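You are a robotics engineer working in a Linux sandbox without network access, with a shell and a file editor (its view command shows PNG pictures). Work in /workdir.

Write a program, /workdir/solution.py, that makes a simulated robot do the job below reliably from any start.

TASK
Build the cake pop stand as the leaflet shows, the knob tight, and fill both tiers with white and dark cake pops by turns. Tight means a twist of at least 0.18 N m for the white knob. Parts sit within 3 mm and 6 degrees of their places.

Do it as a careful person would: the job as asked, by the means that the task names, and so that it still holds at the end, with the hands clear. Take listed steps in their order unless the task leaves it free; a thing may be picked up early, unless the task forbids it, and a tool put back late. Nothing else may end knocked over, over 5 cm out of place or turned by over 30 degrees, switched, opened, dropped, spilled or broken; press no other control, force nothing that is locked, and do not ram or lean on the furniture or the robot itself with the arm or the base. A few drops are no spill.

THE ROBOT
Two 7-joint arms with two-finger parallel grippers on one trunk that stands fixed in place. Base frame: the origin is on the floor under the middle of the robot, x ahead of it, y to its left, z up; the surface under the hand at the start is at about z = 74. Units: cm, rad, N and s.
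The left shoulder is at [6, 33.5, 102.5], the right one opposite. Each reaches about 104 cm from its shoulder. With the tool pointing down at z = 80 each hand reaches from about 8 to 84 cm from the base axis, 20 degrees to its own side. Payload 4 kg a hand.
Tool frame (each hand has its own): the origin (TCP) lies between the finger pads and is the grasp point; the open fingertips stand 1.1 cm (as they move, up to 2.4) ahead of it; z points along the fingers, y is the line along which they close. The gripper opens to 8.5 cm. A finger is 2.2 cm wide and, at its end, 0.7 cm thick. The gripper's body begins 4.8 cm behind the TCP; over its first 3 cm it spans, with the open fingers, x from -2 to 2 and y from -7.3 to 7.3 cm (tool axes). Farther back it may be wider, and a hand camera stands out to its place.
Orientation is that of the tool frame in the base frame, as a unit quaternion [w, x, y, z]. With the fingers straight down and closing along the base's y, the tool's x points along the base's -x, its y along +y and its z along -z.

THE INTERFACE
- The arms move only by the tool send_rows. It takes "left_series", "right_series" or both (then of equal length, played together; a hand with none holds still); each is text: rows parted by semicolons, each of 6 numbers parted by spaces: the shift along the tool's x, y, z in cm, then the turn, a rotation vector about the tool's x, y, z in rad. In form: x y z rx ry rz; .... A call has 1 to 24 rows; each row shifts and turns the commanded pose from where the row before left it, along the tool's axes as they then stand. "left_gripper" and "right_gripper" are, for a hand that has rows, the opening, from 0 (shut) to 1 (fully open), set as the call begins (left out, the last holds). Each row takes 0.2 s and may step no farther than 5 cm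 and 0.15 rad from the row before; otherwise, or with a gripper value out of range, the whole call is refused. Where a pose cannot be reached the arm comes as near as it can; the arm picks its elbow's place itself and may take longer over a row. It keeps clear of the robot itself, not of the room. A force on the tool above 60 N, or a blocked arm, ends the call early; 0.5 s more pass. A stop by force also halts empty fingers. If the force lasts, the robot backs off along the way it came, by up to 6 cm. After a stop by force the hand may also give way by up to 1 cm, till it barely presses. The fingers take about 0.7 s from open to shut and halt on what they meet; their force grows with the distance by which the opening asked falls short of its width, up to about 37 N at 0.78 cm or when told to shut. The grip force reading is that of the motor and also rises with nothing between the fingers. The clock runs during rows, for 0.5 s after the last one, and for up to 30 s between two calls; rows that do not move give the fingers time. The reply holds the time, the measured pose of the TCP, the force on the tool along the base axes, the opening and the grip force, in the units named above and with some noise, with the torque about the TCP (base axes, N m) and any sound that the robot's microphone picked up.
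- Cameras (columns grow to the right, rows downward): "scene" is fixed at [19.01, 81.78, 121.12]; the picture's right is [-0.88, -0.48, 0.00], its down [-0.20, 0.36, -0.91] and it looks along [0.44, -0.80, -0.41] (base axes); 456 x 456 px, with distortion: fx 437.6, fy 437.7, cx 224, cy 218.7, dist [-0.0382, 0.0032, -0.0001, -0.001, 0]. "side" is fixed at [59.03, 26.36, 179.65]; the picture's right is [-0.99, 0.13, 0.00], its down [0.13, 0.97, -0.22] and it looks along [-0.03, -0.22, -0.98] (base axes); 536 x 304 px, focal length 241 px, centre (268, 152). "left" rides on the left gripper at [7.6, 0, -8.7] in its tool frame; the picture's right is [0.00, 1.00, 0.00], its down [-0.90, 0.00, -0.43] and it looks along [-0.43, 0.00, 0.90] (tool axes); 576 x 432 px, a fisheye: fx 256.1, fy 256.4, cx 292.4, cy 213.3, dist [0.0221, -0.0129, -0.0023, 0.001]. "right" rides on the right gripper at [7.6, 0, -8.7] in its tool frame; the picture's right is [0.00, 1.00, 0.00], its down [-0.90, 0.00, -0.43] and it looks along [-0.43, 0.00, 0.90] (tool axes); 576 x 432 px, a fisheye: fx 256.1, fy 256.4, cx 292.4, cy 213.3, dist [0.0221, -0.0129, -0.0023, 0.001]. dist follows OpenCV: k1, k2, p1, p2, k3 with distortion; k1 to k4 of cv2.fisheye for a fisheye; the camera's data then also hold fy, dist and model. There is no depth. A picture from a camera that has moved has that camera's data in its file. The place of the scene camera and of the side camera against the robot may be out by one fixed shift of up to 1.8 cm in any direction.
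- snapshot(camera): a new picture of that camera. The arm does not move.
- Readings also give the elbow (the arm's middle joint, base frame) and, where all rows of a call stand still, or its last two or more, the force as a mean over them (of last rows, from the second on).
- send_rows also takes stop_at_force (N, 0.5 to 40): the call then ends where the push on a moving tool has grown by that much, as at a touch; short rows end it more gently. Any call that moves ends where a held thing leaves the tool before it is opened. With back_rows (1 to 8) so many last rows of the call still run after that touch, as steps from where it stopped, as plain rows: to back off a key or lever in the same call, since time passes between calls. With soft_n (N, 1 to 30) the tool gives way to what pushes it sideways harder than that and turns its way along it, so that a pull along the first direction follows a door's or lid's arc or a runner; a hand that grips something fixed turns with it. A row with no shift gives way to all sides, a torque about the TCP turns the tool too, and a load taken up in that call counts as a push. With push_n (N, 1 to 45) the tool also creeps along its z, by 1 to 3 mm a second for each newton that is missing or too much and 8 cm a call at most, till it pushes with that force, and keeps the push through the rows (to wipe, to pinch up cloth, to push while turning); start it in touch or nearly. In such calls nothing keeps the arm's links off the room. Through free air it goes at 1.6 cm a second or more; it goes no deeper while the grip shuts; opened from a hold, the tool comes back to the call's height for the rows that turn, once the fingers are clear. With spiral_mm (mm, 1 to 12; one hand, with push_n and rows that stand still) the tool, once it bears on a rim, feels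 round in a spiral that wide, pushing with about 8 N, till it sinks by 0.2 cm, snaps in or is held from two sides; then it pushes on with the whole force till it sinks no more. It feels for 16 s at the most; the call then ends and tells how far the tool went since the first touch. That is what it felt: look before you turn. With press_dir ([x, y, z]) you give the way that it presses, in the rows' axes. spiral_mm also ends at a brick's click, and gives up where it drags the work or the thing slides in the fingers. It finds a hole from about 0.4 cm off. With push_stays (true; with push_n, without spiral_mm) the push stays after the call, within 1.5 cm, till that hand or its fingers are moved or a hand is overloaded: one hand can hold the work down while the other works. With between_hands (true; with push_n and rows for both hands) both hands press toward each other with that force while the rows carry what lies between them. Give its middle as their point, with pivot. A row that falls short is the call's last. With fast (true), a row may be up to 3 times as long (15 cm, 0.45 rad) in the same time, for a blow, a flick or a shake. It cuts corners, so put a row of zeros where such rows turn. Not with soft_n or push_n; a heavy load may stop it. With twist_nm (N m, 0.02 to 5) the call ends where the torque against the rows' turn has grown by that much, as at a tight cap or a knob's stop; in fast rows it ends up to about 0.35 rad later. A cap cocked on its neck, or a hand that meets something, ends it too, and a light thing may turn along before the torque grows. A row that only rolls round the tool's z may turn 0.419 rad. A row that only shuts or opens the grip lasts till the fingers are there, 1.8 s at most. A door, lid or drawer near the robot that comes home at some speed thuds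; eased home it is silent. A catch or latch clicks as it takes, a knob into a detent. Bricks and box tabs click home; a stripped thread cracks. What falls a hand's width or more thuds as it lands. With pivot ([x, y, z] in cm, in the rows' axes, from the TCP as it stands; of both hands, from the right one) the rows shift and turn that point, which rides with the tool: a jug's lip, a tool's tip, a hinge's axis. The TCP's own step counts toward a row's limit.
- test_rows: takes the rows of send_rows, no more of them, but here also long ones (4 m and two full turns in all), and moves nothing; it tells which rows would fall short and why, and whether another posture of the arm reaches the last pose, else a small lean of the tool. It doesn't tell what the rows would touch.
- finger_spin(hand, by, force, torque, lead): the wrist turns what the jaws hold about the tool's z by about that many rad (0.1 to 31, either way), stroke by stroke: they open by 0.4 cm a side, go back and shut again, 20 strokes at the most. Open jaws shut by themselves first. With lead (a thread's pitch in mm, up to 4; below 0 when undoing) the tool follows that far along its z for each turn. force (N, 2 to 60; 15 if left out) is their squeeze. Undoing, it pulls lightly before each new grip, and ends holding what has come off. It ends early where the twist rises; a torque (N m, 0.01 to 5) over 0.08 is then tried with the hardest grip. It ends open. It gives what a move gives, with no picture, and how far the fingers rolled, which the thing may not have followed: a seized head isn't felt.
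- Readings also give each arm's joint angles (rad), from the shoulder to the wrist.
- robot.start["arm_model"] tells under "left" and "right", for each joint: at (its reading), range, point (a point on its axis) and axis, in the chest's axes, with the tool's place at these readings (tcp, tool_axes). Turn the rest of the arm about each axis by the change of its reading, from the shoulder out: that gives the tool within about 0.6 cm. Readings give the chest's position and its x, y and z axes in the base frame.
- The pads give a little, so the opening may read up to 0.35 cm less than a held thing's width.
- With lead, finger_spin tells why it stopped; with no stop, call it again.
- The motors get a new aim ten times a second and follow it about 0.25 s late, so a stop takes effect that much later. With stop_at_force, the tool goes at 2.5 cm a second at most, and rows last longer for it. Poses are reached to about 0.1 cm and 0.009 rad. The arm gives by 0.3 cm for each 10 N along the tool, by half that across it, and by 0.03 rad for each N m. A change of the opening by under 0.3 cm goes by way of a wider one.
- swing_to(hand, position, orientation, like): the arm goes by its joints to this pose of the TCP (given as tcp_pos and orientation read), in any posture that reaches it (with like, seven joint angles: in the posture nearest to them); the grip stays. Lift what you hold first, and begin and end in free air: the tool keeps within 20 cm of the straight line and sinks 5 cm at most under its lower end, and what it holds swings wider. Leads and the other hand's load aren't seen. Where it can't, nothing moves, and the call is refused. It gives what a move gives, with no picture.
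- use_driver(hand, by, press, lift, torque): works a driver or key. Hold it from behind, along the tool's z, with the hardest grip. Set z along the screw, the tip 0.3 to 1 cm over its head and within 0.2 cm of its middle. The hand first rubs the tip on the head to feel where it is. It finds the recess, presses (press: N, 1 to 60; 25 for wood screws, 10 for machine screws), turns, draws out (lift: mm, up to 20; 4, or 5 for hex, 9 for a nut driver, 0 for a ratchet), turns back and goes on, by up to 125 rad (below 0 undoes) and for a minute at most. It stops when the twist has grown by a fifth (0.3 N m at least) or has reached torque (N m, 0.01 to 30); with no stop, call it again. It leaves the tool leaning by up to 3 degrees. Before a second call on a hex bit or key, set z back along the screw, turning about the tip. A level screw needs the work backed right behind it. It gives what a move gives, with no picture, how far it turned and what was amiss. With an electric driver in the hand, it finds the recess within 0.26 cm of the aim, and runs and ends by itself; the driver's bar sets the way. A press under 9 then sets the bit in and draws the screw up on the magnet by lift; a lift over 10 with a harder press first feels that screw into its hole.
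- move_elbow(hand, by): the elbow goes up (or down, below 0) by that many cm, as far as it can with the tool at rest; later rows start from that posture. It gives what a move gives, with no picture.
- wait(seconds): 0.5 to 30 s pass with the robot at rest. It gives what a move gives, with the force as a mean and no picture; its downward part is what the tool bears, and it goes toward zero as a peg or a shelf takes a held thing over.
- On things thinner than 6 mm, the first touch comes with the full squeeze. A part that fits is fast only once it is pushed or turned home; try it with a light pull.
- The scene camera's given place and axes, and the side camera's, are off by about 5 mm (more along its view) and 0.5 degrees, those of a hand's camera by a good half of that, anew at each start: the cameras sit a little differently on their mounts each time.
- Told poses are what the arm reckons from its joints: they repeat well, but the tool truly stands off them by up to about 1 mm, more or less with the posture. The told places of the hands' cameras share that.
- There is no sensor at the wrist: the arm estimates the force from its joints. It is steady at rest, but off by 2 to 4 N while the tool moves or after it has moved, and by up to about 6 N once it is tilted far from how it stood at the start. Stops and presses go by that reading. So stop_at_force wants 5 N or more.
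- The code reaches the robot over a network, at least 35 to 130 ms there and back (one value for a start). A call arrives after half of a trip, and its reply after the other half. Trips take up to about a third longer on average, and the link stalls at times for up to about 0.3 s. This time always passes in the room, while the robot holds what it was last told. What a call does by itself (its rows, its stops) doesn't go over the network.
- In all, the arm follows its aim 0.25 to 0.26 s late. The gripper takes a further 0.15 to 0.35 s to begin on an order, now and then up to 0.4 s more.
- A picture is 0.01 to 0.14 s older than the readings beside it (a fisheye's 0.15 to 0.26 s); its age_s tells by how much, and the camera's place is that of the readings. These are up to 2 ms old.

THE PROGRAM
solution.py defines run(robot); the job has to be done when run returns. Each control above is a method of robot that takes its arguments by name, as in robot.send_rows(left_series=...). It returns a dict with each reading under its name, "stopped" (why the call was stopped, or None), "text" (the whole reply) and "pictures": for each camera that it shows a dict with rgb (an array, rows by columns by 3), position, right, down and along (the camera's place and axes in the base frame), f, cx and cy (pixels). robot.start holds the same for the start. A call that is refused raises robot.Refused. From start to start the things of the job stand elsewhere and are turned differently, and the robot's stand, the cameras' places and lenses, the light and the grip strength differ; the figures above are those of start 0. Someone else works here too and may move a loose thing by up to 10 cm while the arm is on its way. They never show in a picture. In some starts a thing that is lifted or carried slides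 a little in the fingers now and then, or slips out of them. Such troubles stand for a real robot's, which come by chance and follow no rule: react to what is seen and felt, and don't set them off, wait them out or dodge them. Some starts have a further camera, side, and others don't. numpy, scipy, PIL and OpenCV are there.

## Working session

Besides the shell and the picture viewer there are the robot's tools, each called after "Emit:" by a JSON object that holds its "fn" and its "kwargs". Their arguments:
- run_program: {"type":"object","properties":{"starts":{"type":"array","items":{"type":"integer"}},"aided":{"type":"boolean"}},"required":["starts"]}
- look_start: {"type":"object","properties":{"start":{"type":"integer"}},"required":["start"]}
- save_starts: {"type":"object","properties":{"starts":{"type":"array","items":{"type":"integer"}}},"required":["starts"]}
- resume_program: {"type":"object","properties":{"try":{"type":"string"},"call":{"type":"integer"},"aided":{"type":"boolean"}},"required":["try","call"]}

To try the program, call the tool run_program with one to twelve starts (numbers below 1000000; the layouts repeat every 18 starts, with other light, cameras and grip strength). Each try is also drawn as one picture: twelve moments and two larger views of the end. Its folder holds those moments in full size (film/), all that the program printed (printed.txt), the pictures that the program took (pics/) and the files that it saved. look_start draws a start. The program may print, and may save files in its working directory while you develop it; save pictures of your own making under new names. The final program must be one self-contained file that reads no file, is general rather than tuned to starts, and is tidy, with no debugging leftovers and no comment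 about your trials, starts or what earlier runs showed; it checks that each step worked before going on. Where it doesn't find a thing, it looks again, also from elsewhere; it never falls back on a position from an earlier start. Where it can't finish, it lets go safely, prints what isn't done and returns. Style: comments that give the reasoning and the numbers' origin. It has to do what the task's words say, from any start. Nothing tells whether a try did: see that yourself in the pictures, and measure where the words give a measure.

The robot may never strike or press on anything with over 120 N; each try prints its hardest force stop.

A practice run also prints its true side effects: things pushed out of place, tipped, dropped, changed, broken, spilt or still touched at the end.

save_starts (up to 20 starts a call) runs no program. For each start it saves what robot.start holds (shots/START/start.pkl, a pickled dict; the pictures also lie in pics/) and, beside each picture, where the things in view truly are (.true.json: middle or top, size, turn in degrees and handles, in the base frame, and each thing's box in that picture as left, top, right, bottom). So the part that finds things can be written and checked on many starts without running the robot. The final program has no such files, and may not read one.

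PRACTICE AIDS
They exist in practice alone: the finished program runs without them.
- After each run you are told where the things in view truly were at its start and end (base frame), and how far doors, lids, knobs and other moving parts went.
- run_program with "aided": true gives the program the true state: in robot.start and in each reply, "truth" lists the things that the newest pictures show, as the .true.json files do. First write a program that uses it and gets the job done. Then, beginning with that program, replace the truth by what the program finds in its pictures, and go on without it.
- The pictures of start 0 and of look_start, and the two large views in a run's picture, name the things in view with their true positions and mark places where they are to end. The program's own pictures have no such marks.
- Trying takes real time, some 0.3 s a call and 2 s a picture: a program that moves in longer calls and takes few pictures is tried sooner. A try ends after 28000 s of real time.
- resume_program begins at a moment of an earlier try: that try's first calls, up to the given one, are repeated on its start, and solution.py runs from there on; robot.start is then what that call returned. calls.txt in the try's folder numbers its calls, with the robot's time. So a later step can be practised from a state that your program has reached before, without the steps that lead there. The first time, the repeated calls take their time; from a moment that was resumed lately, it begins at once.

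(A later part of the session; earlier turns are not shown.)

```bash
cd /workdir && for r in 100 101 107; do echo == $r; cut -c1-170 runs/021_start$r/dev.txt; done
```

```text
== 100
 36/13     tier [61.5 48.5 76. ] [61.62 49.01 78.91] 411 0.93
 36/13     part column [52.96 46.67 76.4 ] [ 0.  0. -1.] 230 0.93 [52.96 46.66 76.48] [ 0.01  0.02 -1.  ] 0.95
 36/13     part column [64.82 38.64 76.4 ] [-0.  0. -1.] 290 0.43 [64.86 38.62 76.57] [-0.03  0.01 -1.  ] 0.46
 36/13     part column [77.43 33.72 75.5 ] [ 0.99 -0.13  0.  ] 314 0.39 [77.7  33.56 74.9 ] [ 0.97 -0.21 -0.06] 0.35
 36/13     part column [78.77  4.97 75.5 ] [0.99 0.14 0.  ] 315 0.37 [78.7   4.87 75.66] [0.99 0.07 0.08] 0.37
 36/13     on rod column [60.14 19.58 77.09] [-0. -0. -1.] 298 0.18
 36/13     part collar [75.15 49.11 74.6 ] [ 0.  0. -1.] 168 0.95 [75.18 49.15 74.53] [ 0.11  0.07 -0.99] 0.93
 36/13     part knob [64.8  38.65 75.9 ] [ 0.  0. -1.] 219 0.93 [64.82 38.65 75.86] [ 0.02 -0.   -1.  ] 0.92
 36/13     part knob [52.85 47.28 75.85] [ 1.   -0.01  0.  ] 168 0.70 [52.95 47.24 75.92] [ 0.99 -0.11  0.08] 0.67
 36/13     part knob [78.96  5.78 75.45] [1.   0.03 0.  ] 240 0.54 [78.98  5.77 75.37] [0.99 0.05 0.09] 0.52
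 36/13     part knob [77.47 33.06 75.45] [1.   0.08 0.  ] 238 0.54 [77.48 33.18 75.34] [0.99 0.07 0.08] 0.59
 36/13     hidden []
 36/13     survey [60.35 19.81 -0.  ] 45 [] tie col col kno whi:b whi:b whi:b whi whi:b dar dar:b dar dar:b dar:b
 36/13  column [53.  46.7 78.4] -> [60.3 19.8 80.8] left pitch 30 yaw 0 style 0 cost 1.1
 40/14     resight column [-0.08 -0.02  0.  ] 68 0.85
 43/15     resight column [-0.   -0.02 -0.  ] 68 0.96
 46/15     opening 2.96
 50/16     held column [-0.04  0.01  0.    0.  ] [0.03 0.07 0.   0.06] 42 0.98 0.15
 50/16     slab [ 0.03 -0.05 -0.  ] 114 0.93
 52/17     held column [-0.    0.02  0.   -0.  ] [0.03 0.07 0.   0.06] 42 0.90 0.13
 52/17     slab [ 0.03 -0.02 -0.  ] 114 0.93
 54/17     entry 1.05 False [ 0.9 -0.1  0.3]
 55/17     sink 0.04 False [-0.3  0.5  1.4]
 58/18     resight column [ 0.03 -0.21  0.  ] 68 0.85
 58/18  tier [61.6 49.  78.9] -> [60.4 19.7 85.2] left pitch 0 yaw 0 style 1 cost 1.0
 62/19     resight tier [ 0.07 -0.05  0.  ] 104 0.76
 65/20     resight tier [-0.    0.   -0.02] 91 0.51
 68/20     opening 2.75
 71/21     held tier [ 0.11 -0.07  0.   -0.06] [0.04 0.02 0.   0.01] 95 0.75 -0.16
 71/21     slab [0.07 0.05 0.  ] 64 1.00
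 73/22     held tier [ 0.05 -0.01  0.    0.01] [0.04 0.02 0.   0.01] 95 0.76 0.03
 73/22     slab [-0.06  0.01 -0.  ] 63 0.98
 75/22     entry 1.07 False [-0.4  0.8 -0.3]
 76/22     sink -0.01 False [ 0.9  0.2 -0.4]
 77/23     held tier [ 0.03 -0.03 -0.    0.08] [0.05 0.03 0.   0.01] 95 0.68 0.23
 77/23     turn tier 4.1
 81/24     resight tier [-0.07  0.07  0.02] 98 0.56
 81/24     askew 1.2
 81/24  collar [75.1 49.1 75.2] -> [60.4 19.8 86.4] left pitch -15 yaw -0 style 1 cost 4.1
 84/25     resight collar [ 0.02 -0.06 -0.  ] 24 1.00
 87/26     resight collar [-0.04 -0.03 -0.  ] 30 0.83
 90/26     opening 2.11
 93/26  Trouble: DEV let go of the collar at [63. 25. 92.].
121/38     part collar [75.18 33.74 75.1 ] [ 0.07  1.   -0.  ] 210 0.77 [75.19 33.76 74.99] [-0.01  1.   -0.01] 0.71
121/38     on rod collar [60.34 19.76 85.68] [ 0. -0. -1.] 155 0.16
121/38     part knob [64.81 38.67 75.9 ] [ 0.  0. -1.] 218 0.91 [64.83 38.71 75.83] [ 0.02  0.02 -1.  ] 0.91
121/38     part knob [78.99  5.77 75.45] [1.   0.01 0.  ] 240 0.56 [78.94  6.17 75.52] [0.99 0.07 0.1 ] 0.52
121/38     part knob [77.42 33.1  75.45] [ 1.    0.09 -0.  ] 238 0.57 [77.47 33.11 75.3 ] [1.   0.09 0.03] 0.58
121/38     part knob [63.3  22.28 84.65] [-0.08  1.    0.  ] 203 0.31 [62.99 22.55 84.89] [-0.1   0.98  0.19] 0.32
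121/38     hidden []
121/38     survey [60.32 19.82  0.  ] 47 ['column', 'tier'] col kno whi:b whi:b whi:b whi whi:b dar dar:b dar dar:b dar:b
121/38  knob [64.8 38.7 77.4] -> [44. 12. 77.] left pitch 0 yaw 0 style 0 cost 1.2
125/39     resight knob [ 0.02 -0.09  0.  ] 46 0.83
128/40     resight knob [ 0.08  0.   -0.  ] 46 0.76
131/40     opening 2.86
134/41     held knob [-0.12 -0.1   0.    0.  ] [0.07 0.06 0.   0.06] 28 0.92 0.16
139/42     resight knob [ 0.1  -0.01  0.  ] 46 0.67
139/42  dark [70.9  9.6 75.5] -> [ 55.3 -11.5  84. ] left pitch 66 yaw -20 style 1 cost 6.2
143/43     resight dark [ 0.08 -0.02  0.  ] 42 0.93
143/43     lying stick 0.77 was 0.72 turned 2.3 [ 0.01  0.01 -0.04]
146/44     resight dark [-0.02  0.03  0.  ] 38 0.89
146/44     lying stick 0.78 was 0.78 turned 2.3 [ 0.01  0.01 -0.04]
149/44     opening 2.96
152/44  Trouble: DEV let go of the pop at [ 58. -11.  87.].
181/56     part collar [75.18 33.76 75.1 ] [0.03 1.   0.  ] 210 0.70 [75.2  33.76 74.97] [-0.06  1.    0.  ] 0.71
181/56     on rod collar [60.33 19.74 85.6 ] [ 0. -0. -1.] 156 0.17
181/56     part knob [44.02 12.05 75.5 ] [ 0.  0. -1.] 212 0.88 [44.05 12.01 75.27] [ 0.02 -0.01 -1.  ] 0.92
181/56     part knob [64.3  20.72 84.65] [ 0.35 -0.94 -0.  ] 214 0.35 [64.22 20.62 84.38] [ 0.32 -0.94 -0.12] 0.33
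181/56     part knob [78.97  5.77 75.45] [1.   0.02 0.  ] 240 0.56 [78.97  5.79 75.41] [0.99 0.06 0.11] 0.55
181/56     part knob [77.43 33.18 75.45] [1.   0.03 0.  ] 237 0.54 [77.45 33.13 75.31] [ 1.    0.04 -0.01] 0.56
181/56     hidden []
181/56     survey [60.33 19.84  0.  ] 47 ['column', 'tier'] col kno whi:b whi:b whi:b whi whi:b dar dar:b dar:b dar:b dar
181/56  dark [62.3  6.  84. ] -> [55.3  2.5 84. ] left pitch 0 yaw 0 style 0 cost 0.0
185/57     resight dark [ 0.06 -0.01  0.  ] 48 0.54
188/58     resight dark [ 0.04 -0.04  0.  ] 48 0.72
191/58     opening 3.09
194/59     held dark [-0.01 -0.01  0.    0.  ] [0.08 0.06 0.   0.06] 26 0.85 0.32
194/59     stick 0.89 0.67 [-0.01  0.01] 20 1.00 0.08 turned 0.8
194/59     slab [ 0.03  0.03 -0.  ] 86 0.76
198/60     held dark [-0.  0. -0.  0.] [0.08 0.06 0.   0.06] 26 0.85 0.35
198/60     stick 0.51 0.89 [ 0.01 -0.  ] 20 0.90 0.25 turned 0.4
198/60     touch True [-0.01  0.02 -0.06]
199/60     hole [ 0.03 -0.05  0.  ] 0.78
201/60     sink -0.04 True [-0.6  0.7  0.9]
204/61     resight dark [-0.23  0.02  0.  ] 48 0.79
232/73     part collar [75.19 33.73 75.1 ] [0.05 1.   0.  ] 210 0.76 [75.2  33.74 75.05] [0.   1.   0.02] 0.75
232/73     on rod collar [60.32 19.71 85.57] [ 0. -0. -1.] 158 0.19
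232/73     part knob [44.01 12.   75.5 ] [ 0. -0. -1.] 212 0.82 [44.05 12.02 75.26] [ 0.02 -0.02 -1.  ] 0.90
232/73     part knob [64.23 20.53 84.65] [-0.43  0.9  -0.  ] 187 0.34 [64.25 20.57 84.58] [-0.45  0.89  0.02] 0.33
232/73     part knob [77.44 33.02 75.45] [ 1.    0.09 -0.  ] 238 0.57 [77.43 32.94 75.55] [1.   0.06 0.06] 0.51
232/73     part knob [78.98  5.44 75.45] [1.   0.03 0.  ] 240 0.54 [79.01  5.52 75.3 ] [0.99 0.05 0.12] 0.50
232/73     hidden []
232/73     survey [60.32 19.81 -0.  ] 47 ['column', 'tier'] col kno whi:b whi:b whi:b whi whi:b dar dar:b dar:b dar dar:b
260/85     part collar [75.13 33.65 75.1 ] [ 0.09 -1.    0.  ] 210 0.73 [75.13 33.62 75.06] [ 0.03 -1.    0.06] 0.73
260/85     on rod collar [60.33 19.81 85.54] [ 0. -0. -1.] 111 0.15
260/85     part knob [44.05 12.07 75.5 ] [ 0. -0. -1.] 225 0.85 [44.04 12.05 75.3 ] [ 0.02 -0.   -1.  ] 0.94
260/85     part knob [78.57 13.   75.45] [ 1.   -0.02  0.  ] 228 0.48 [78.63 12.83 75.47] [1.   0.08 0.02] 0.45
260/85     part knob [48.88  0.85 75.45] [-0.99  0.12  0.  ] 252 0.38 [48.88  0.62 75.85] [-0.99  0.09  0.05] 0.38
260/85     part knob [78.99  5.76 75.45] [ 1.    0.06 -0.  ] 212 0.52 [78.97  5.74 75.44] [0.99 0.03 0.1 ] 0.45
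260/85     hidden []
260/85     survey [60.33 19.83 -0.  ] 47 ['column', 'tier'] col kno whi:b whi:b whi:b whi:b whi dar dar:b dar:b dar:b dar
288/97     part collar [75.18 33.72 75.1 ] [0.11 0.99 0.  ] 210 0.75 [75.2  33.75 75.08] [0.09 0.99 0.08] 0.77
288/97     on rod collar [60.38 19.72 85.98] [ 0. -0. -1.] 139 0.26
288/97     part knob [44.05 12.06 75.5 ] [ 0.  0. -1.] 205 0.79 [44.07 12.06 75.39] [ 0.03  0.   -1.  ] 0.80
288/97     part knob [64.36 18.58 84.65] [-0.2   0.98  0.  ] 238 0.34 [64.33 18.48 84.81] [-0.23  0.97 -0.04] 0.35
288/97     part knob [78.54 12.19 75.45] [0.99 0.1  0.  ] 239 0.57 [78.54 12.26 75.61] [0.98 0.06 0.18] 0.60
288/97     part knob [76.19 32.72 75.45] [-0.95  0.3  -0.  ] 275 0.55 [76.11 32.76 75.14] [-0.96  0.27  0.03] 0.51
288/97     hidden []
288/97     survey [60.36 19.78  0.  ] 47 ['column', 'tier'] col kno whi:b whi:b whi:b whi:b whi dar dar:b dar dar:b dar:b
289/97  Not done: the brass collar, the white knob, a dark cake pop in the tier, a white cake pop in the tier, a dark cake pop in the tier, a white cake pop in the tier, 
== 101
 36/13     tier [66.   39.75 76.  ] [66.25 39.97 78.81] 438 1.00
 36/13     part column [61.   29.07 76.4 ] [ 0.  0. -1.] 320 0.92 [61.01 29.07 76.41] [ 0.02  0.   -1.  ] 0.93
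 36/13     part column [72.83 31.17 76.4 ] [ 0.  0. -1.] 318 0.38 [72.87 31.22 76.38] [-0.05 -0.01 -1.  ] 0.38
 36/13     part column [80.77 -1.89 75.5 ] [ 0.04  1.   -0.  ] 339 0.40 [80.89 -2.02 75.32] [ 0.09  0.99 -0.14] 0.42
 36/13     part column [80.72  6.09 75.5 ] [ 0.84 -0.55 -0.  ] 340 0.39 [80.59  6.03 75.25] [ 0.83 -0.56 -0.09] 0.35
 36/13     on rod column [62.64 11.18 77.86] [-0. -0. -1.] 291 0.38
 36/13     part collar [66.92 30.15 75.  ] [-0. -0. -1.] 175 0.93 [66.92 30.15 74.98] [-0.   -0.02 -1.  ] 0.93
 36/13     part knob [72.77 31.17 75.9 ] [-0. -0. -1.] 227 0.78 [72.77 31.19 75.83] [-0.02  0.01 -1.  ] 0.80
 36/13     part knob [60.61 29.15 75.9 ] [0. 0. 1.] 288 0.43 [60.71 29.16 76.58] [ 0.12 -0.01  0.99] 0.57
 36/13     part knob [81.04  5.64 75.45] [ 1.   -0.01  0.  ] 240 0.53 [80.94  5.58 75.76] [ 0.98 -0.05  0.18] 0.53
 36/13     part knob [80.77 -1.09 75.45] [ 1.   -0.03  0.  ] 238 0.52 [80.77 -1.14 75.57] [ 0.99 -0.03  0.14] 0.55
 36/13     hidden []
 36/13     survey [62.62 11.2  -0.09] 45 [] tie col col kno whi:b whi:b whi whi whi:b dar:b dar:b dar:b dar:b dar
 36/13  column [61.  29.1 78.4] -> [62.6 11.2 80.8] left pitch 30 yaw 0 style 0 cost 1.2
 41/14     resight column [-0.03 -0.08 -0.  ] 68 0.69
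 44/15     resight column [0.01 0.14 0.  ] 68 0.78
 47/15     opening 2.84
 50/15  Trouble: DEV let go of the column at [63. 11. 92.].
 79/27     tier [66.   39.75 76.  ] [66.26 40.   78.75] 437 0.99
 79/27     part column [62.67 11.13 78.8 ] [ 0.  0. -1.] 313 0.90 [62.74 11.17 78.72] [ 0.04  0.03 -1.  ] 0.89
 79/27     part column [72.88 30.17 75.9 ] [ 0.1  1.  -0. ] 339 0.39 [72.93 29.95 76.13] [-0.03  0.99 -0.09] 0.44
 79/27     part column [80.66 -2.03 75.5 ] [0.76 0.65 0.  ] 337 0.39 [80.76 -2.11 75.64] [ 0.8   0.59 -0.02] 0.37
 79/27     part column [81.24  6.43 75.5 ] [ 0.96 -0.29 -0.  ] 314 0.33 [81.55  6.68 75.26] [ 0.97 -0.23  0.06] 0.36
 79/27     on rod column [62.68 11.13 76.73] [ 0.  0. -1.] 314 0.92
 79/27     part collar [66.94 30.14 75.  ] [ 0.  0. -1.] 171 0.93 [66.95 30.16 74.96] [ 0.01 -0.   -1.  ] 0.96
 79/27     part knob [72.78 31.17 75.9 ] [-0.  0. -1.] 227 0.75 [72.81 31.2  75.77] [-0.01  0.01 -1.  ] 0.77
 79/27     part knob [81.02  5.68 75.45] [ 1.   -0.04  0.  ] 239 0.51 [80.99  5.54 75.68] [ 0.98 -0.05  0.21] 0.56
 79/27     part knob [80.81 -1.17 75.45] [ 1.   -0.04  0.  ] 238 0.51 [80.78 -1.18 75.48] [ 0.99 -0.05  0.13] 0.54
 79/27     part knob [81.1  26.53 75.45] [ 0.81 -0.58  0.  ] 263 0.39 [81.1  26.67 75.54] [ 0.82 -0.57 -0.03] 0.38
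 79/27     hidden []
 79/27     survey [62.63 11.19 -0.09] 45 ['column'] tie col kno whi:b whi:b whi whi whi:b dar:b dar:b dar:b dar:b dar
 79/27  tier [66.3 40.  78.8] -> [62.6 11.2 85.2] left pitch 0 yaw 0 style 1 cost 1.0
 83/28     resight tier [-0.04 -0.05 -0.  ] 101 0.77
 86/29     resight tier [0.01 0.03 0.03] 85 0.81
 89/29     opening 2.72
 92/30     held tier [ 0.1  -0.05  0.    0.01] [0.04 0.02 0.   0.01] 90 0.67 -0.40
 92/30     slab [0.02 0.05 0.  ] 62 1.00
 94/31     held tier [ 0.04 -0.02  0.    0.  ] [0.04 0.02 0.   0.01] 89 0.67 -0.37
 94/31     slab [ 0.01 -0.03 -0.  ] 62 0.97
 96/31     entry 1.10 False [-1.9  0.2 -1.9]
 97/31     sink -0.03 False [-1.7 -2.1 -0.1]
 98/32     held tier [-0.02 -0.02 -0.    0.1 ] [0.04 0.03 0.   0.01] 92 0.63 -0.02
 98/32     turn tier 5.5
102/33     resight tier [-0.    0.01 -0.01] 98 0.49
102/33     askew -0.3
102/33  collar [66.9 30.1 75.6] -> [62.7 11.2 86.4] left pitch 0 yaw 0 style 1 cost 2.6
105/34     resight collar [-0.04 -0.01  0.  ] 42 0.90
108/35     resight collar [-0.06 -0.02 -0.  ] 30 0.90
111/35     opening 2.2
114/35  Trouble: DEV let go of the collar at [63. 11. 92.].
142/47     part collar [62.94 10.1  84.3 ] [ 0.9  -0.43 -0.  ] 160 0.32 [62.9  10.02 84.47] [ 0.87 -0.49  0.02] 0.30
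142/47     on rod collar [62.67 11.13 85.35] [-0. -0. -1.] 147 0.58
142/47     part knob [72.79 31.19 75.9 ] [-0.  0. -1.] 227 0.74 [72.8  31.22 75.76] [-0.01  0.03 -1.  ] 0.79
142/47     part knob [81.08  6.36 75.45] [ 1.  -0.1  0. ] 239 0.46 [81.02  6.17 75.68] [ 0.98 -0.03  0.19] 0.53
142/47     part knob [80.79 -1.23 75.45] [ 1.   -0.01  0.  ] 238 0.52 [80.8  -1.27 75.4 ] [ 0.99 -0.02  0.12] 0.57
142/47     part knob [81.17 26.61 75.45] [ 0.8  -0.59 -0.  ] 263 0.38 [81.13 26.7  75.52] [ 0.83 -0.56 -0.04] 0.37
142/47     on rod knob [62.88 11.28 86.47] [ 0.  0. -1.] 174 0.34
142/47     hidden []
142/47     survey [62.71 11.22 -0.09] 44 ['column', 'tier', 'collar'] kno whi:b whi:b whi whi whi:b dar:b dar:b dar:b dar:b dar
142/47  knob [72.8 31.2 77.4] -> [62.7 11.2 89.4] left pitch 0 yaw 0 style 0 cost 3.4
146/48     resight knob [ 0.02  0.06 -0.  ] 46 0.91
149/49     resight knob [ 0.05 -0.02 -0.  ] 46 0.78
152/49     opening 2.88
155/49  Trouble: DEV let go of the knob at [73. 31. 80.].
183/61     part knob [68.78 33.46 75.9 ] [0. 0. 1.] 285 0.60 [68.65 33.42 75.86] [ 0.23 -0.03  0.97] 0.76
183/61     part knob [81.09  6.12 75.45] [ 1.   -0.08  0.  ] 238 0.51 [81.04  6.1  75.66] [ 0.98 -0.06  0.17] 0.57
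183/61     part knob [80.76 -1.14 75.45] [ 1.   -0.07  0.  ] 238 0.53 [80.78 -1.29 75.41] [ 0.99 -0.06  0.11] 0.53
183/61     part knob [81.99 25.66 75.45] [1.   0.04 0.  ] 236 0.53 [81.92 25.62 75.65] [ 0.99 -0.03  0.15] 0.57
183/61     on rod knob [62.89 11.37 86.07] [ 0.  0. -1.] 172 0.32
183/61     hidden []
183/61     survey [62.71 11.23 -0.09] 44 ['column', 'tier', 'collar'] kno whi:b whi:b whi whi whi:b dar:b dar:b dar:b dar:b dar
183/61  knob [68.3 33.5 74.4] -> [46.3 18.  75.4] left pitch 135 yaw 0 style 0 cost 3.6
187/62     resight knob [-0.09  0.16 -0.02] 58 0.63
190/63     resight knob [ 0.1  -0.12 -0.  ] 46 0.49
193/63     opening 2.64
196/64     held knob [0.1  0.02 0.   0.  ] [0.03 0.1  0.   0.06] 34 0.56 -0.10
201/65     resight knob [ 0.15 -0.07 -0.13] 58 0.16
201/65  Trouble: the white knob did not stay where it was put.
230/77     part knob [46.64 16.08 75.45] [-0.24 -0.97 -0.  ] 275 0.70 [46.63 16.09 75.53] [-0.22 -0.97 -0.09] 0.71
230/77     part knob [81.07  5.57 75.45] [ 1.   -0.02  0.  ] 239 0.51 [80.96  5.62 75.81] [ 0.98 -0.    0.21] 0.45
230/77     part knob [80.82 -1.12 75.45] [ 1.   -0.02  0.  ] 238 0.52 [80.81 -1.22 75.42] [ 0.99 -0.05  0.13] 0.57
230/77     part knob [82.04 25.87 75.45] [1.   0.04 0.  ] 236 0.53 [81.97 25.74 75.56] [ 0.99 -0.03  0.14] 0.58
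230/77     on rod knob [62.9  11.33 86.11] [ 0. -0. -1.] 173 0.31
230/77     hidden []
230/77     survey [62.71 11.23 -0.09] 44 ['column', 'tier', 'collar'] kno whi:b whi:b whi whi whi:b dar:b dar:b dar:b dar dar:b
230/77  knob [47.  17.5 75.5] -> [52. -2. 77.] left pitch 30 yaw 0 style 1 cost 2.8
235/78     resight knob [-0.11 -0.17  0.02] 48 0.82
238/79     resight knob [ 0.1   0.15 -0.04] 48 0.65
241/79     opening 2.88
244/80     held knob [ 0.07  0.03  0.   -0.  ] [0.04 0.08 0.   0.06] 36 0.65 -0.00
249/81     resight knob [ 0.03 -0.15  0.  ] 48 0.89
249/81  knob [52.  -2.1 77. ] -> [62.7 11.2 89.4] left pitch 0 yaw 0 style 0 cost 3.2
253/82     resight knob [0.22 0.14 0.  ] 46 0.82
256/83     resight knob [ 0.01 -0.05  0.  ] 46 0.75
259/83     opening 2.88
262/84     held knob [-0.  0.  0. -0.] [0.07 0.06 0.   0.06] 27 0.91 -0.06
265/84  Trouble: the right arm fell short.
294/96     hidden []
294/96     survey [62.74 11.19 -0.09] 44 ['column', 'tier', 'collar'] whi:b whi:b whi whi:b whi dar:b dar:b dar:b dar dar:b
297/97     held knob [-0.01 -0.02 -0.   -0.  ] [0.07 0.06 0.   0.06] 26 0.74 -0.05
300/97  Trouble: the right arm fell short.
328/109    hidden []
328/109    survey [62.69 11.23 -0.09] 44 ['column', 'tier', 'collar'] whi:b whi whi:b whi whi:b dar:b dar:b dar:b dar dar:b
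331/109 Trouble: the white knob has left the left hand.
359/121    part knob [81.05  5.71 75.45] [ 1.   -0.03  0.  ] 239 0.53 [81.06  5.69 75.66] [ 0.98 -0.05  0.17] 0.57
359/121    part knob [80.82 -1.17 75.45] [ 1.   -0.01  0.  ] 238 0.54 [80.83 -1.24 75.38] [ 0.99 -0.02  0.11] 0.54
359/121    part knob [82.   25.75 75.45] [1.   0.01 0.  ] 238 0.55 [81.96 25.68 75.65] [ 0.98 -0.05  0.17] 0.60
359/121    part knob [81.64 18.56 75.45] [ 1.   -0.07  0.  ] 240 0.47 [81.53 18.4  75.69] [ 0.99 -0.06  0.14] 0.48
359/121    on rod knob [62.95 11.36 86.02] [ 0.  0. -1.] 172 0.35
359/121    on rod knob [62.6  11.56 86.52] [-0.17 -0.04 -0.98] 173 0.45
359/121    hidden []
359/121    survey [62.71 11.22 -0.09] 44 ['column', 'tier', 'collar'] whi:b whi:b whi whi whi:b dar:b dar:b dar:b dar:b dar
387/133    part knob [66.16  8.82 84.7 ] [ 0.  0. -1.] 199 0.46 [66.15  8.85 84.79] [ 0.01  0.01 -1.  ] 0.45
387/133    part knob [81.66 18.54 75.45] [ 1.   -0.07  0.  ] 225 0.52 [81.68 18.49 75.43] [ 1.   -0.06  0.04] 0.51
387/133    part knob [81.05 26.66 75.45] [ 0.49 -0.87 -0.  ] 261 0.38 [81.19 26.61 75.26] [ 0.57 -0.82  0.06] 0.41
387/133    part knob [80.87 -1.48 75.45] [ 1.   -0.03 -0.  ] 240 0.50 [80.89 -1.67 75.46] [ 1.   -0.08  0.04] 0.49
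387/133    on rod knob [62.71 11.23 86.49] [ 0. -0. -1.] 61 0.52
387/133    on rod knob [62.24 11.71 87.04] [-0.11  0.02 -0.99] 62 0.65
387/133    hidden []
387/133    survey [62.68 11.24 -0.09] 43 ['column', 'tier', 'collar'] kno whi:b whi whi:b whi:b whi dar:b dar dar:b dar:b dar:b
392/133    press [ 0.    0.   -0.07] [-8.8  2.9 25.8]
395/134    resight knob [ 0.01 -0.22  0.  ] 33 0.41
398/135    resight knob [-0.15  0.09  0.  ] 46 0.48
402/135    spin the grip shut on nothing 0.206
410/135    knob height -0.61
412/135    squeeze 42.9 -0.10051282051282062
439/135 Trouble: -0.011825037707390662 is not a number from 0 to 1.
469/147    part knob [66.14  8.89 84.65] [-0.94 -0.35 -0.  ] 217 0.44 [66.17  8.58 85.  ] [-0.94 -0.35  0.01] 0.43
469/147    part knob [82.02 25.67 75.45] [ 1.   -0.05  0.  ] 239 0.55 [82.03 25.64 75.31] [ 1.   -0.04  0.07] 0.55
469/147    part knob [81.67 18.48 75.45] [ 1.   -0.07  0.  ] 239 0.54 [81.69 18.43 75.32] [ 1.   -0.06  0.04] 0.54
469/147    part knob [81.19  5.42 75.45] [ 1.    0.01 -0.  ] 239 0.52 [81.18  5.34 75.2 ] [ 1.   -0.01  0.03] 0.60
469/147    on rod knob [62.79 11.18 86.47] [ 0. -0. -1.] 57 0.49
469/147    on rod knob [62.47 11.43 86.54] [-0.14  0.05 -0.99] 59 0.65
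469/147    hidden []
469/147    survey [62.74 11.16 -0.09] 43 ['column', 'tier', 'collar'] whi:b whi whi:b whi:b whi dar dar:b dar:b dar:b dar:b
497/159    part knob [80.8  -1.14 75.45] [ 1.   -0.08  0.  ] 239 0.48 [80.71 -1.01 75.77] [ 0.97 -0.04  0.22] 0.62
497/159    part knob [81.03  6.14 75.45] [ 1. -0.  0.] 229 0.47 [80.98  5.95 75.83] [ 0.97 -0.03  0.23] 0.56
497/159    part knob [81.99 25.62 75.45] [ 1. -0.  0.] 228 0.51 [81.88 25.49 75.8 ] [ 0.98 -0.04  0.22] 0.61
497/159    part knob [66.55 13.04 84.65] [-0.99 -0.11  0.  ] 223 0.34 [66.44 13.24 84.66] [-0.99  0.03  0.11] 0.36
497/159    on rod knob [62.76 11.13 86.23] [-0. -0. -1.] 143 0.42
497/159    on rod knob [63.82 11.03 85.96] [ 0.15 -0.02 -0.99] 142 0.35
497/159    hidden []
497/159    survey [62.76 11.14 -0.09] 44 ['column', 'tier', 'collar'] whi:b whi whi:b whi:b whi dar:b dar:b dar:b dar:b dar
498/159 Not done: the white knob, a dark cake pop in the tier, a white cake pop in the tier, a dark cake pop in the tier, a white cake pop in the tier, a dark cake pop in
== 107
 36/13     tier [70.75 41.   76.  ] [71.04 41.22 78.74] 486 0.99
 36/13     part column [86.39 40.06 76.  ] [ 0.  0. -1.] 269 0.79 [86.45 40.09 75.96] [ 0.04  0.02 -1.  ] 0.79
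 36/13     part column [73.35 33.02 76.4 ] [-0.  0. -1.] 318 0.41 [73.35 33.01 76.74] [-0.01  0.02 -1.  ] 0.47
 36/13     part column [84.05  7.72 75.5 ] [0.99 0.14 0.  ] 332 0.34 [84.23  7.45 76.08] [ 0.96 -0.03  0.26] 0.39
 36/13     part column [83.71 -0.06 75.5 ] [-0. -1. -0.] 340 0.35 [83.72  0.03 75.54] [-0.   -1.   -0.03] 0.37
 36/13     on rod column [61.5  16.47 77.18] [-0.  0. -1.] 330 0.19
 36/13     part collar [59.63 45.2  75.  ] [ 0.  0. -1.] 193 0.87 [59.62 45.21 75.03] [ 0.03  0.07 -1.  ] 0.87
 36/13     part knob [73.29 32.98 75.9 ] [-0.  0. -1.] 226 0.82 [73.35 33.06 75.79] [ 0.01  0.04 -1.  ] 0.83
 36/13     part knob [85.16 39.76 75.45] [0.83 0.56 0.  ] 228 0.46 [85.2  39.8  75.34] [0.85 0.51 0.15] 0.48
 36/13     part knob [84.13 27.56 75.45] [ 1.   -0.04  0.  ] 240 0.44 [84.11 27.6  75.72] [ 0.96 -0.02  0.29] 0.48
 36/13     part knob [83.69  7.36 75.45] [ 1.   -0.05  0.  ] 239 0.47 [83.63  7.3  75.88] [0.96 0.01 0.27] 0.45
 36/13     hidden []
 36/13     survey [61.65 16.48  0.04] 45 [] tie col col kno whi:b whi:b whi:b whi whi dar dar:b dar:b dar dar:b
 36/13  column [86.4 40.1 78. ] -> [61.7 16.5 80.8] left pitch -30 yaw -0 style 0 cost 1.3
 40/14     resight column [-0.   -0.01 -0.  ] 36 0.01
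 41/14  Trouble: the white column is not where it was.
 69/26     tier [70.75 41.   76.  ] [71.05 41.22 78.72] 486 0.99
 69/26     part column [73.34 33.03 76.4 ] [ 0.  0. -1.] 318 0.43 [73.39 33.   76.56] [-0.04  0.02 -1.  ] 0.44
 69/26     part column [96.19 40.92 76.  ] [ 0. -0. -1.] 134 0.48 [96.17 40.92 76.06] [ 0.02  0.   -1.  ] 0.46
 69/26     part column [83.88  8.   75.5 ] [ 0.98 -0.22  0.  ] 331 0.33 [84.48  8.   75.11] [ 0.98 -0.05  0.2 ] 0.41
 69/26     part column [83.95 -0.05 75.5 ] [ 1.   -0.09  0.  ] 337 0.35 [84.26 -0.01 75.56] [ 0.98 -0.01  0.21] 0.43
 69/26     on rod column [61.66 16.5  77.49] [ 0. -0. -1.] 281 0.26
 69/26     on rod column [62.75 16.54 77.31] [ 0.27  0.   -0.96] 257 0.34
 69/26     part collar [59.62 45.2  75.  ] [ 0.  0. -1.] 192 0.86 [59.62 45.21 74.99] [ 0.03  0.05 -1.  ] 0.84
 69/26     part knob [73.31 32.98 75.9 ] [ 0. -0. -1.] 226 0.86 [73.33 33.   75.79] [-0.01  0.   -1.  ] 0.86
 69/26     part knob [84.12 27.55 75.45] [ 1.   -0.01  0.  ] 240 0.44 [84.06 27.6  75.72] [0.96 0.01 0.27] 0.44
 69/26     part knob [95.26 41.31 75.45] [ 0.78 -0.63  0.  ] 84 0.37 [95.11 41.28 75.59] [ 0.8  -0.6   0.05] 0.26
 69/26     part knob [83.65  7.37 75.45] [ 1.   -0.06  0.  ] 239 0.46 [83.64  7.23 75.78] [ 0.97 -0.01  0.25] 0.45
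 69/26     hidden []
 69/26     survey [61.64 16.47  0.04] 45 [] tie col kno whi:b whi:b whi:b whi whi dar dar:b dar:b dar dar:b
 97/38     tier [70.75 41.   76.  ] [71.01 41.19 78.79] 400 0.98
 97/38     part column [73.33 33.04 76.4 ] [-0.  0. -1.] 255 0.39 [73.4 33.1 76.8] [-0.05 -0.04 -1.  ] 0.48
 97/38     part column [96.16 40.91 76.  ] [-0. -0. -1.] 135 0.74 [96.16 40.9  76.03] [ 0.02 -0.01 -1.  ] 0.78
 97/38     part column [68.91 26.07 75.5 ] [0.13 0.99 0.  ] 279 0.25 [69.02 26.13 75.45] [0.02 0.99 0.11] 0.29
 97/38     part column [55.19 -9.07 75.5 ] [-0.02  1.   -0.  ] 339 0.37 [55.17 -8.81 75.72] [-0.03  1.    0.04] 0.38
 97/38     on rod column [61.56 16.49 77.47] [-0. -0. -1.] 293 0.23
 97/38     part collar [59.61 45.15 75.  ] [-0.  0. -1.] 141 0.93 [59.61 45.21 75.05] [-0.    0.15 -0.99] 0.96
 97/38     part knob [73.3  33.01 75.9 ] [ 0.  0. -1.] 200 0.86 [73.32 33.   75.8 ] [-0.  0. -1.] 0.87
 97/38     part knob [95.27 40.91 75.45] [-0.95 -0.32 -0.  ] 119 0.46 [95.27 40.87 75.59] [-0.94 -0.35  0.02] 0.41
 97/38     part knob [84.13 27.82 75.45] [ 1.   -0.03  0.  ] 240 0.49 [84.08 27.61 75.63] [ 0.99 -0.01  0.17] 0.45
 97/38     part knob [67.47 26.83 75.45] [-0.13 -0.99 -0.  ] 222 0.32 [67.45 26.77 75.27] [-0.05 -1.    0.02] 0.32
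 97/38     hidden []
 97/38     survey [61.65 16.51  0.04] 45 [] tie col col kno whi:b whi:b whi whi:b whi dar dar:b dar dar:b dar:b
 97/38  dark [71.7  6.2 75.6] -> [60.3 -9.5 84. ] left pitch 54 yaw -20 style 1 cost 5.5
100/39     resight dark [-0.04  0.05  0.  ] 48 0.94
100/39     lying stick 0.60 was 0.66 turned 2.3 [-0.   -0.01  0.04]
103/40     resight dark [ 0.02 -0.07  0.  ] 48 0.94
103/40     lying stick 0.62 was 0.68 turned 0.0 [ 0. -0. -0.]
106/40     opening 2.97
110/41     held dark [-0.07  0.01 -0.    0.  ] [0.02 0.1  0.   0.06] 26 0.95 0.79
110/41     stick 0.84 0.82 [0.   0.01] 19 1.00 0.16 turned 2.0
110/41     slab [-0.08  0.07  0.01] 80 0.79
114/42     held dark [-0.02  0.   -0.    0.  ] [0.02 0.1  0.   0.06] 26 0.77 0.22
114/42     stick 0.90 0.78 [-0.01 -0.01] 19 1.00 0.14 turned 0.2
114/42     touch True [ 0.06  0.01 -0.04]
115/42     hole [0.26 0.05 0.  ] 0.67
117/42     sink -0.09 True [-0.2  0.   1.1]
120/43     resight dark [-0.  -0.1  0. ] 48 0.81
120/43  dark [67.3  1.1 84. ] -> [ 60.3 -16.5  84. ] right pitch -10 yaw -0 style 0 cost 0.2
125/44     resight dark [-0.03 -0.09  0.  ] 48 0.64
128/45     resight dark [ 0.04 -0.01  0.  ] 48 0.75
131/45     opening 3.08
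134/46     held dark [-0.03 -0.09 -0.    0.  ] [0.09 0.05 0.   0.06] 27 0.74 -1.21
134/46     stick 0.80 0.46 [ 0.02 -0.01] 20 0.90 0.14 turned 1.5
134/46     slab [ 0.08 -0.14 -0.01] 83 0.82
138/47     held dark [ 0.   -0.02  0.    0.  ] [0.09 0.04 0.   0.06] 27 0.78 -1.06
138/47     stick 0.83 0.88 [-0.  0.] 20 1.00 0.37 turned 2.0
138/47     touch True [ 0.   -0.01 -0.04]
139/47     hole [-0.04  0.04  0.  ] 0.82
141/47     sink -0.03 True [0.3 0.2 1.2]
144/48     resight dark [ 0.07 -0.09  0.  ] 48 0.60
172/60     tier [70.75 41.   76.  ] [71.04 41.21 78.76] 488 1.00
172/60     part column [73.37 33.05 76.4 ] [-0.  0. -1.] 318 0.40 [73.43 33.07 76.66] [-0.08 -0.   -1.  ] 0.43
172/60     part column [94.43 40.64 76.  ] [-0. -0. -1.] 134 0.30 [94.37 40.54 75.81] [-0.06 -0.07 -1.  ] 0.31
172/60     part column [83.92  8.04 75.5 ] [ 0.97 -0.22  0.  ] 331 0.34 [84.45  8.06 75.28] [ 0.98 -0.03  0.22] 0.45
172/60     part column [83.94 -0.08 75.5 ] [ 0.99 -0.11  0.  ] 339 0.36 [84.23 -0.02 75.56] [ 0.98 -0.02  0.22] 0.43
172/60     on rod column [61.68 16.51 77.41] [ 0.  0. -1.] 282 0.27
172/60     on rod column [62.74 16.54 77.34] [ 0.27 -0.   -0.96] 258 0.32
172/60     part collar [59.64 45.2  75.  ] [ 0.  0. -1.] 192 0.86 [59.64 45.2  75.  ] [ 0.06  0.07 -1.  ] 0.84
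172/60     part knob [73.31 32.99 75.9 ] [ 0.  0. -1.] 226 0.83 [73.33 33.06 75.81] [-0.    0.04 -1.  ] 0.84
172/60     part knob [95.11 40.96 75.45] [ 0.99  0.17 -0.  ] 95 0.34 [95.01 40.96 75.59] [ 0.99  0.17 -0.01] 0.31
172/60     part knob [84.09 27.09 75.45] [1.   0.04 0.  ] 237 0.44 [84.06 26.69 75.69] [0.96 0.01 0.28] 0.50
172/60     part knob [83.68  7.11 75.45] [ 1.   -0.01  0.  ] 238 0.46 [83.61  7.03 75.83] [ 0.97 -0.01  0.23] 0.54
172/60     hidden []
172/60     survey [61.66 16.5   0.04] 45 [] tie col kno whi:b whi:b whi:b whi whi dar dar:b dar:b dar:b dar:b
200/72     tier [70.75 41.   76.  ] [71.02 41.21 78.77] 398 0.99
200/72     part column [73.35 33.04 76.4 ] [-0.  0. -1.] 251 0.37 [73.36 33.15 76.55] [-0.01 -0.09 -1.  ] 0.43
200/72     part column [96.2  40.92 76.  ] [ 0. -0. -1.] 135 0.81 [96.23 40.91 76.01] [ 0.04 -0.01 -1.  ] 0.82
200/72     part column [68.47 26.28 75.5 ] [ 0.31 -0.95  0.  ] 247 0.26 [68.46 26.1  75.37] [ 0.26 -0.96  0.04] 0.22
200/72     part column [84.29 29.02 75.5 ] [ 0.01 -1.    0.  ] 340 0.32 [84.49 28.92 75.17] [-0.02 -1.   -0.  ] 0.33
200/72     on rod column [61.73 16.5  77.76] [-0. -0. -1.] 286 0.32
200/72     part collar [59.61 45.18 75.  ] [-0.  0. -1.] 140 0.95 [59.62 45.23 75.01] [-0.    0.15 -0.99] 0.96
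200/72     part knob [73.32 33.02 75.9 ] [ 0.  0. -1.] 196 0.81 [73.34 33.01 75.78] [ 0.  0. -1.] 0.83
200/72     part knob [95.96 40.89 75.45] [ 0.78 -0.63  0.  ] 96 0.56 [95.95 40.91 75.58] [ 0.75 -0.66  0.01] 0.56
200/72     part knob [83.57  0.54 75.45] [ 1.   -0.09  0.  ] 239 0.57 [83.57  0.61 75.6 ] [ 0.99 -0.04  0.15] 0.57
200/72     part knob [84.12 27.26 75.45] [ 1.   -0.04  0.  ] 240 0.48 [84.11 27.3  75.56] [ 0.98 -0.05  0.18] 0.45
200/72     hidden []
200/72     survey [61.67 16.53  0.04] 45 [] tie col col kno whi:b whi:b whi:b whi whi dar dar:b dar:b dar:b dar:b
228/84     tier [70.75 40.75 76.  ] [71.05 41.26 78.7 ] 535 0.95
228/84     part column [73.33 33.03 76.4 ] [ 0. -0. -1.] 318 0.43 [73.3  33.07 76.59] [ 0.06 -0.01 -1.  ] 0.44
228/84     part column [83.81  7.31 75.5 ] [-0. -1. -0.] 309 0.37 [83.84  7.4  75.48] [-0.01 -1.   -0.04] 0.35
228/84     part column [83.69 -0.92 75.5 ] [0.99 0.16 0.  ] 317 0.31 [83.87 -0.92 76.25] [0.96 0.05 0.28] 0.35
228/84     part column [84.12 27.69 75.5 ] [ 0.04 -1.   -0.  ] 264 0.39 [84.27 27.8  75.39] [-0.01 -1.   -0.03] 0.39
228/84     on rod column [61.75 16.52 77.3 ] [-0.  0. -1.] 235 0.23
228/84     on rod column [61.84 16.53 83.79] [ 0.06  0.05 -1.  ] 207 0.34
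228/84     part collar [59.63 45.18 75.  ] [ 0.  0. -1.] 210 0.94 [59.6  45.15 75.12] [ 0.08  0.08 -0.99] 0.84
228/84     part knob [73.31 32.99 75.9 ] [ 0.  0. -1.] 226 0.81 [73.33 33.03 75.73] [-0.   -0.01 -1.  ] 0.79
228/84     part knob [83.82  6.76 75.45] [1.   0.04 0.  ] 223 0.44 [83.58  6.63 75.96] [ 0.93 -0.02  0.37] 0.62
228/84     part knob [83.11  0.32 75.45] [ 0.99  0.16 -0.  ] 223 0.42 [83.36  0.39 75.91] [0.95 0.01 0.31] 0.51
228/84     part knob [83.13 27.55 75.45] [-0.86  0.51 -0.  ] 258 0.45 [83.16 27.63 75.37] [-0.86  0.51 -0.07] 0.38
228/84     hidden []
228/84     survey [61.68 16.49  0.04] 45 [] tie col kno whi:b whi:b whi whi:b whi dar dar:b dar:b dar:b dar:b
229/84  Not done: the white column, the upper tier, the brass collar, the white knob, a dark cake pop in the foot, a white cake pop in the foot, a dark cake pop in the fo
```

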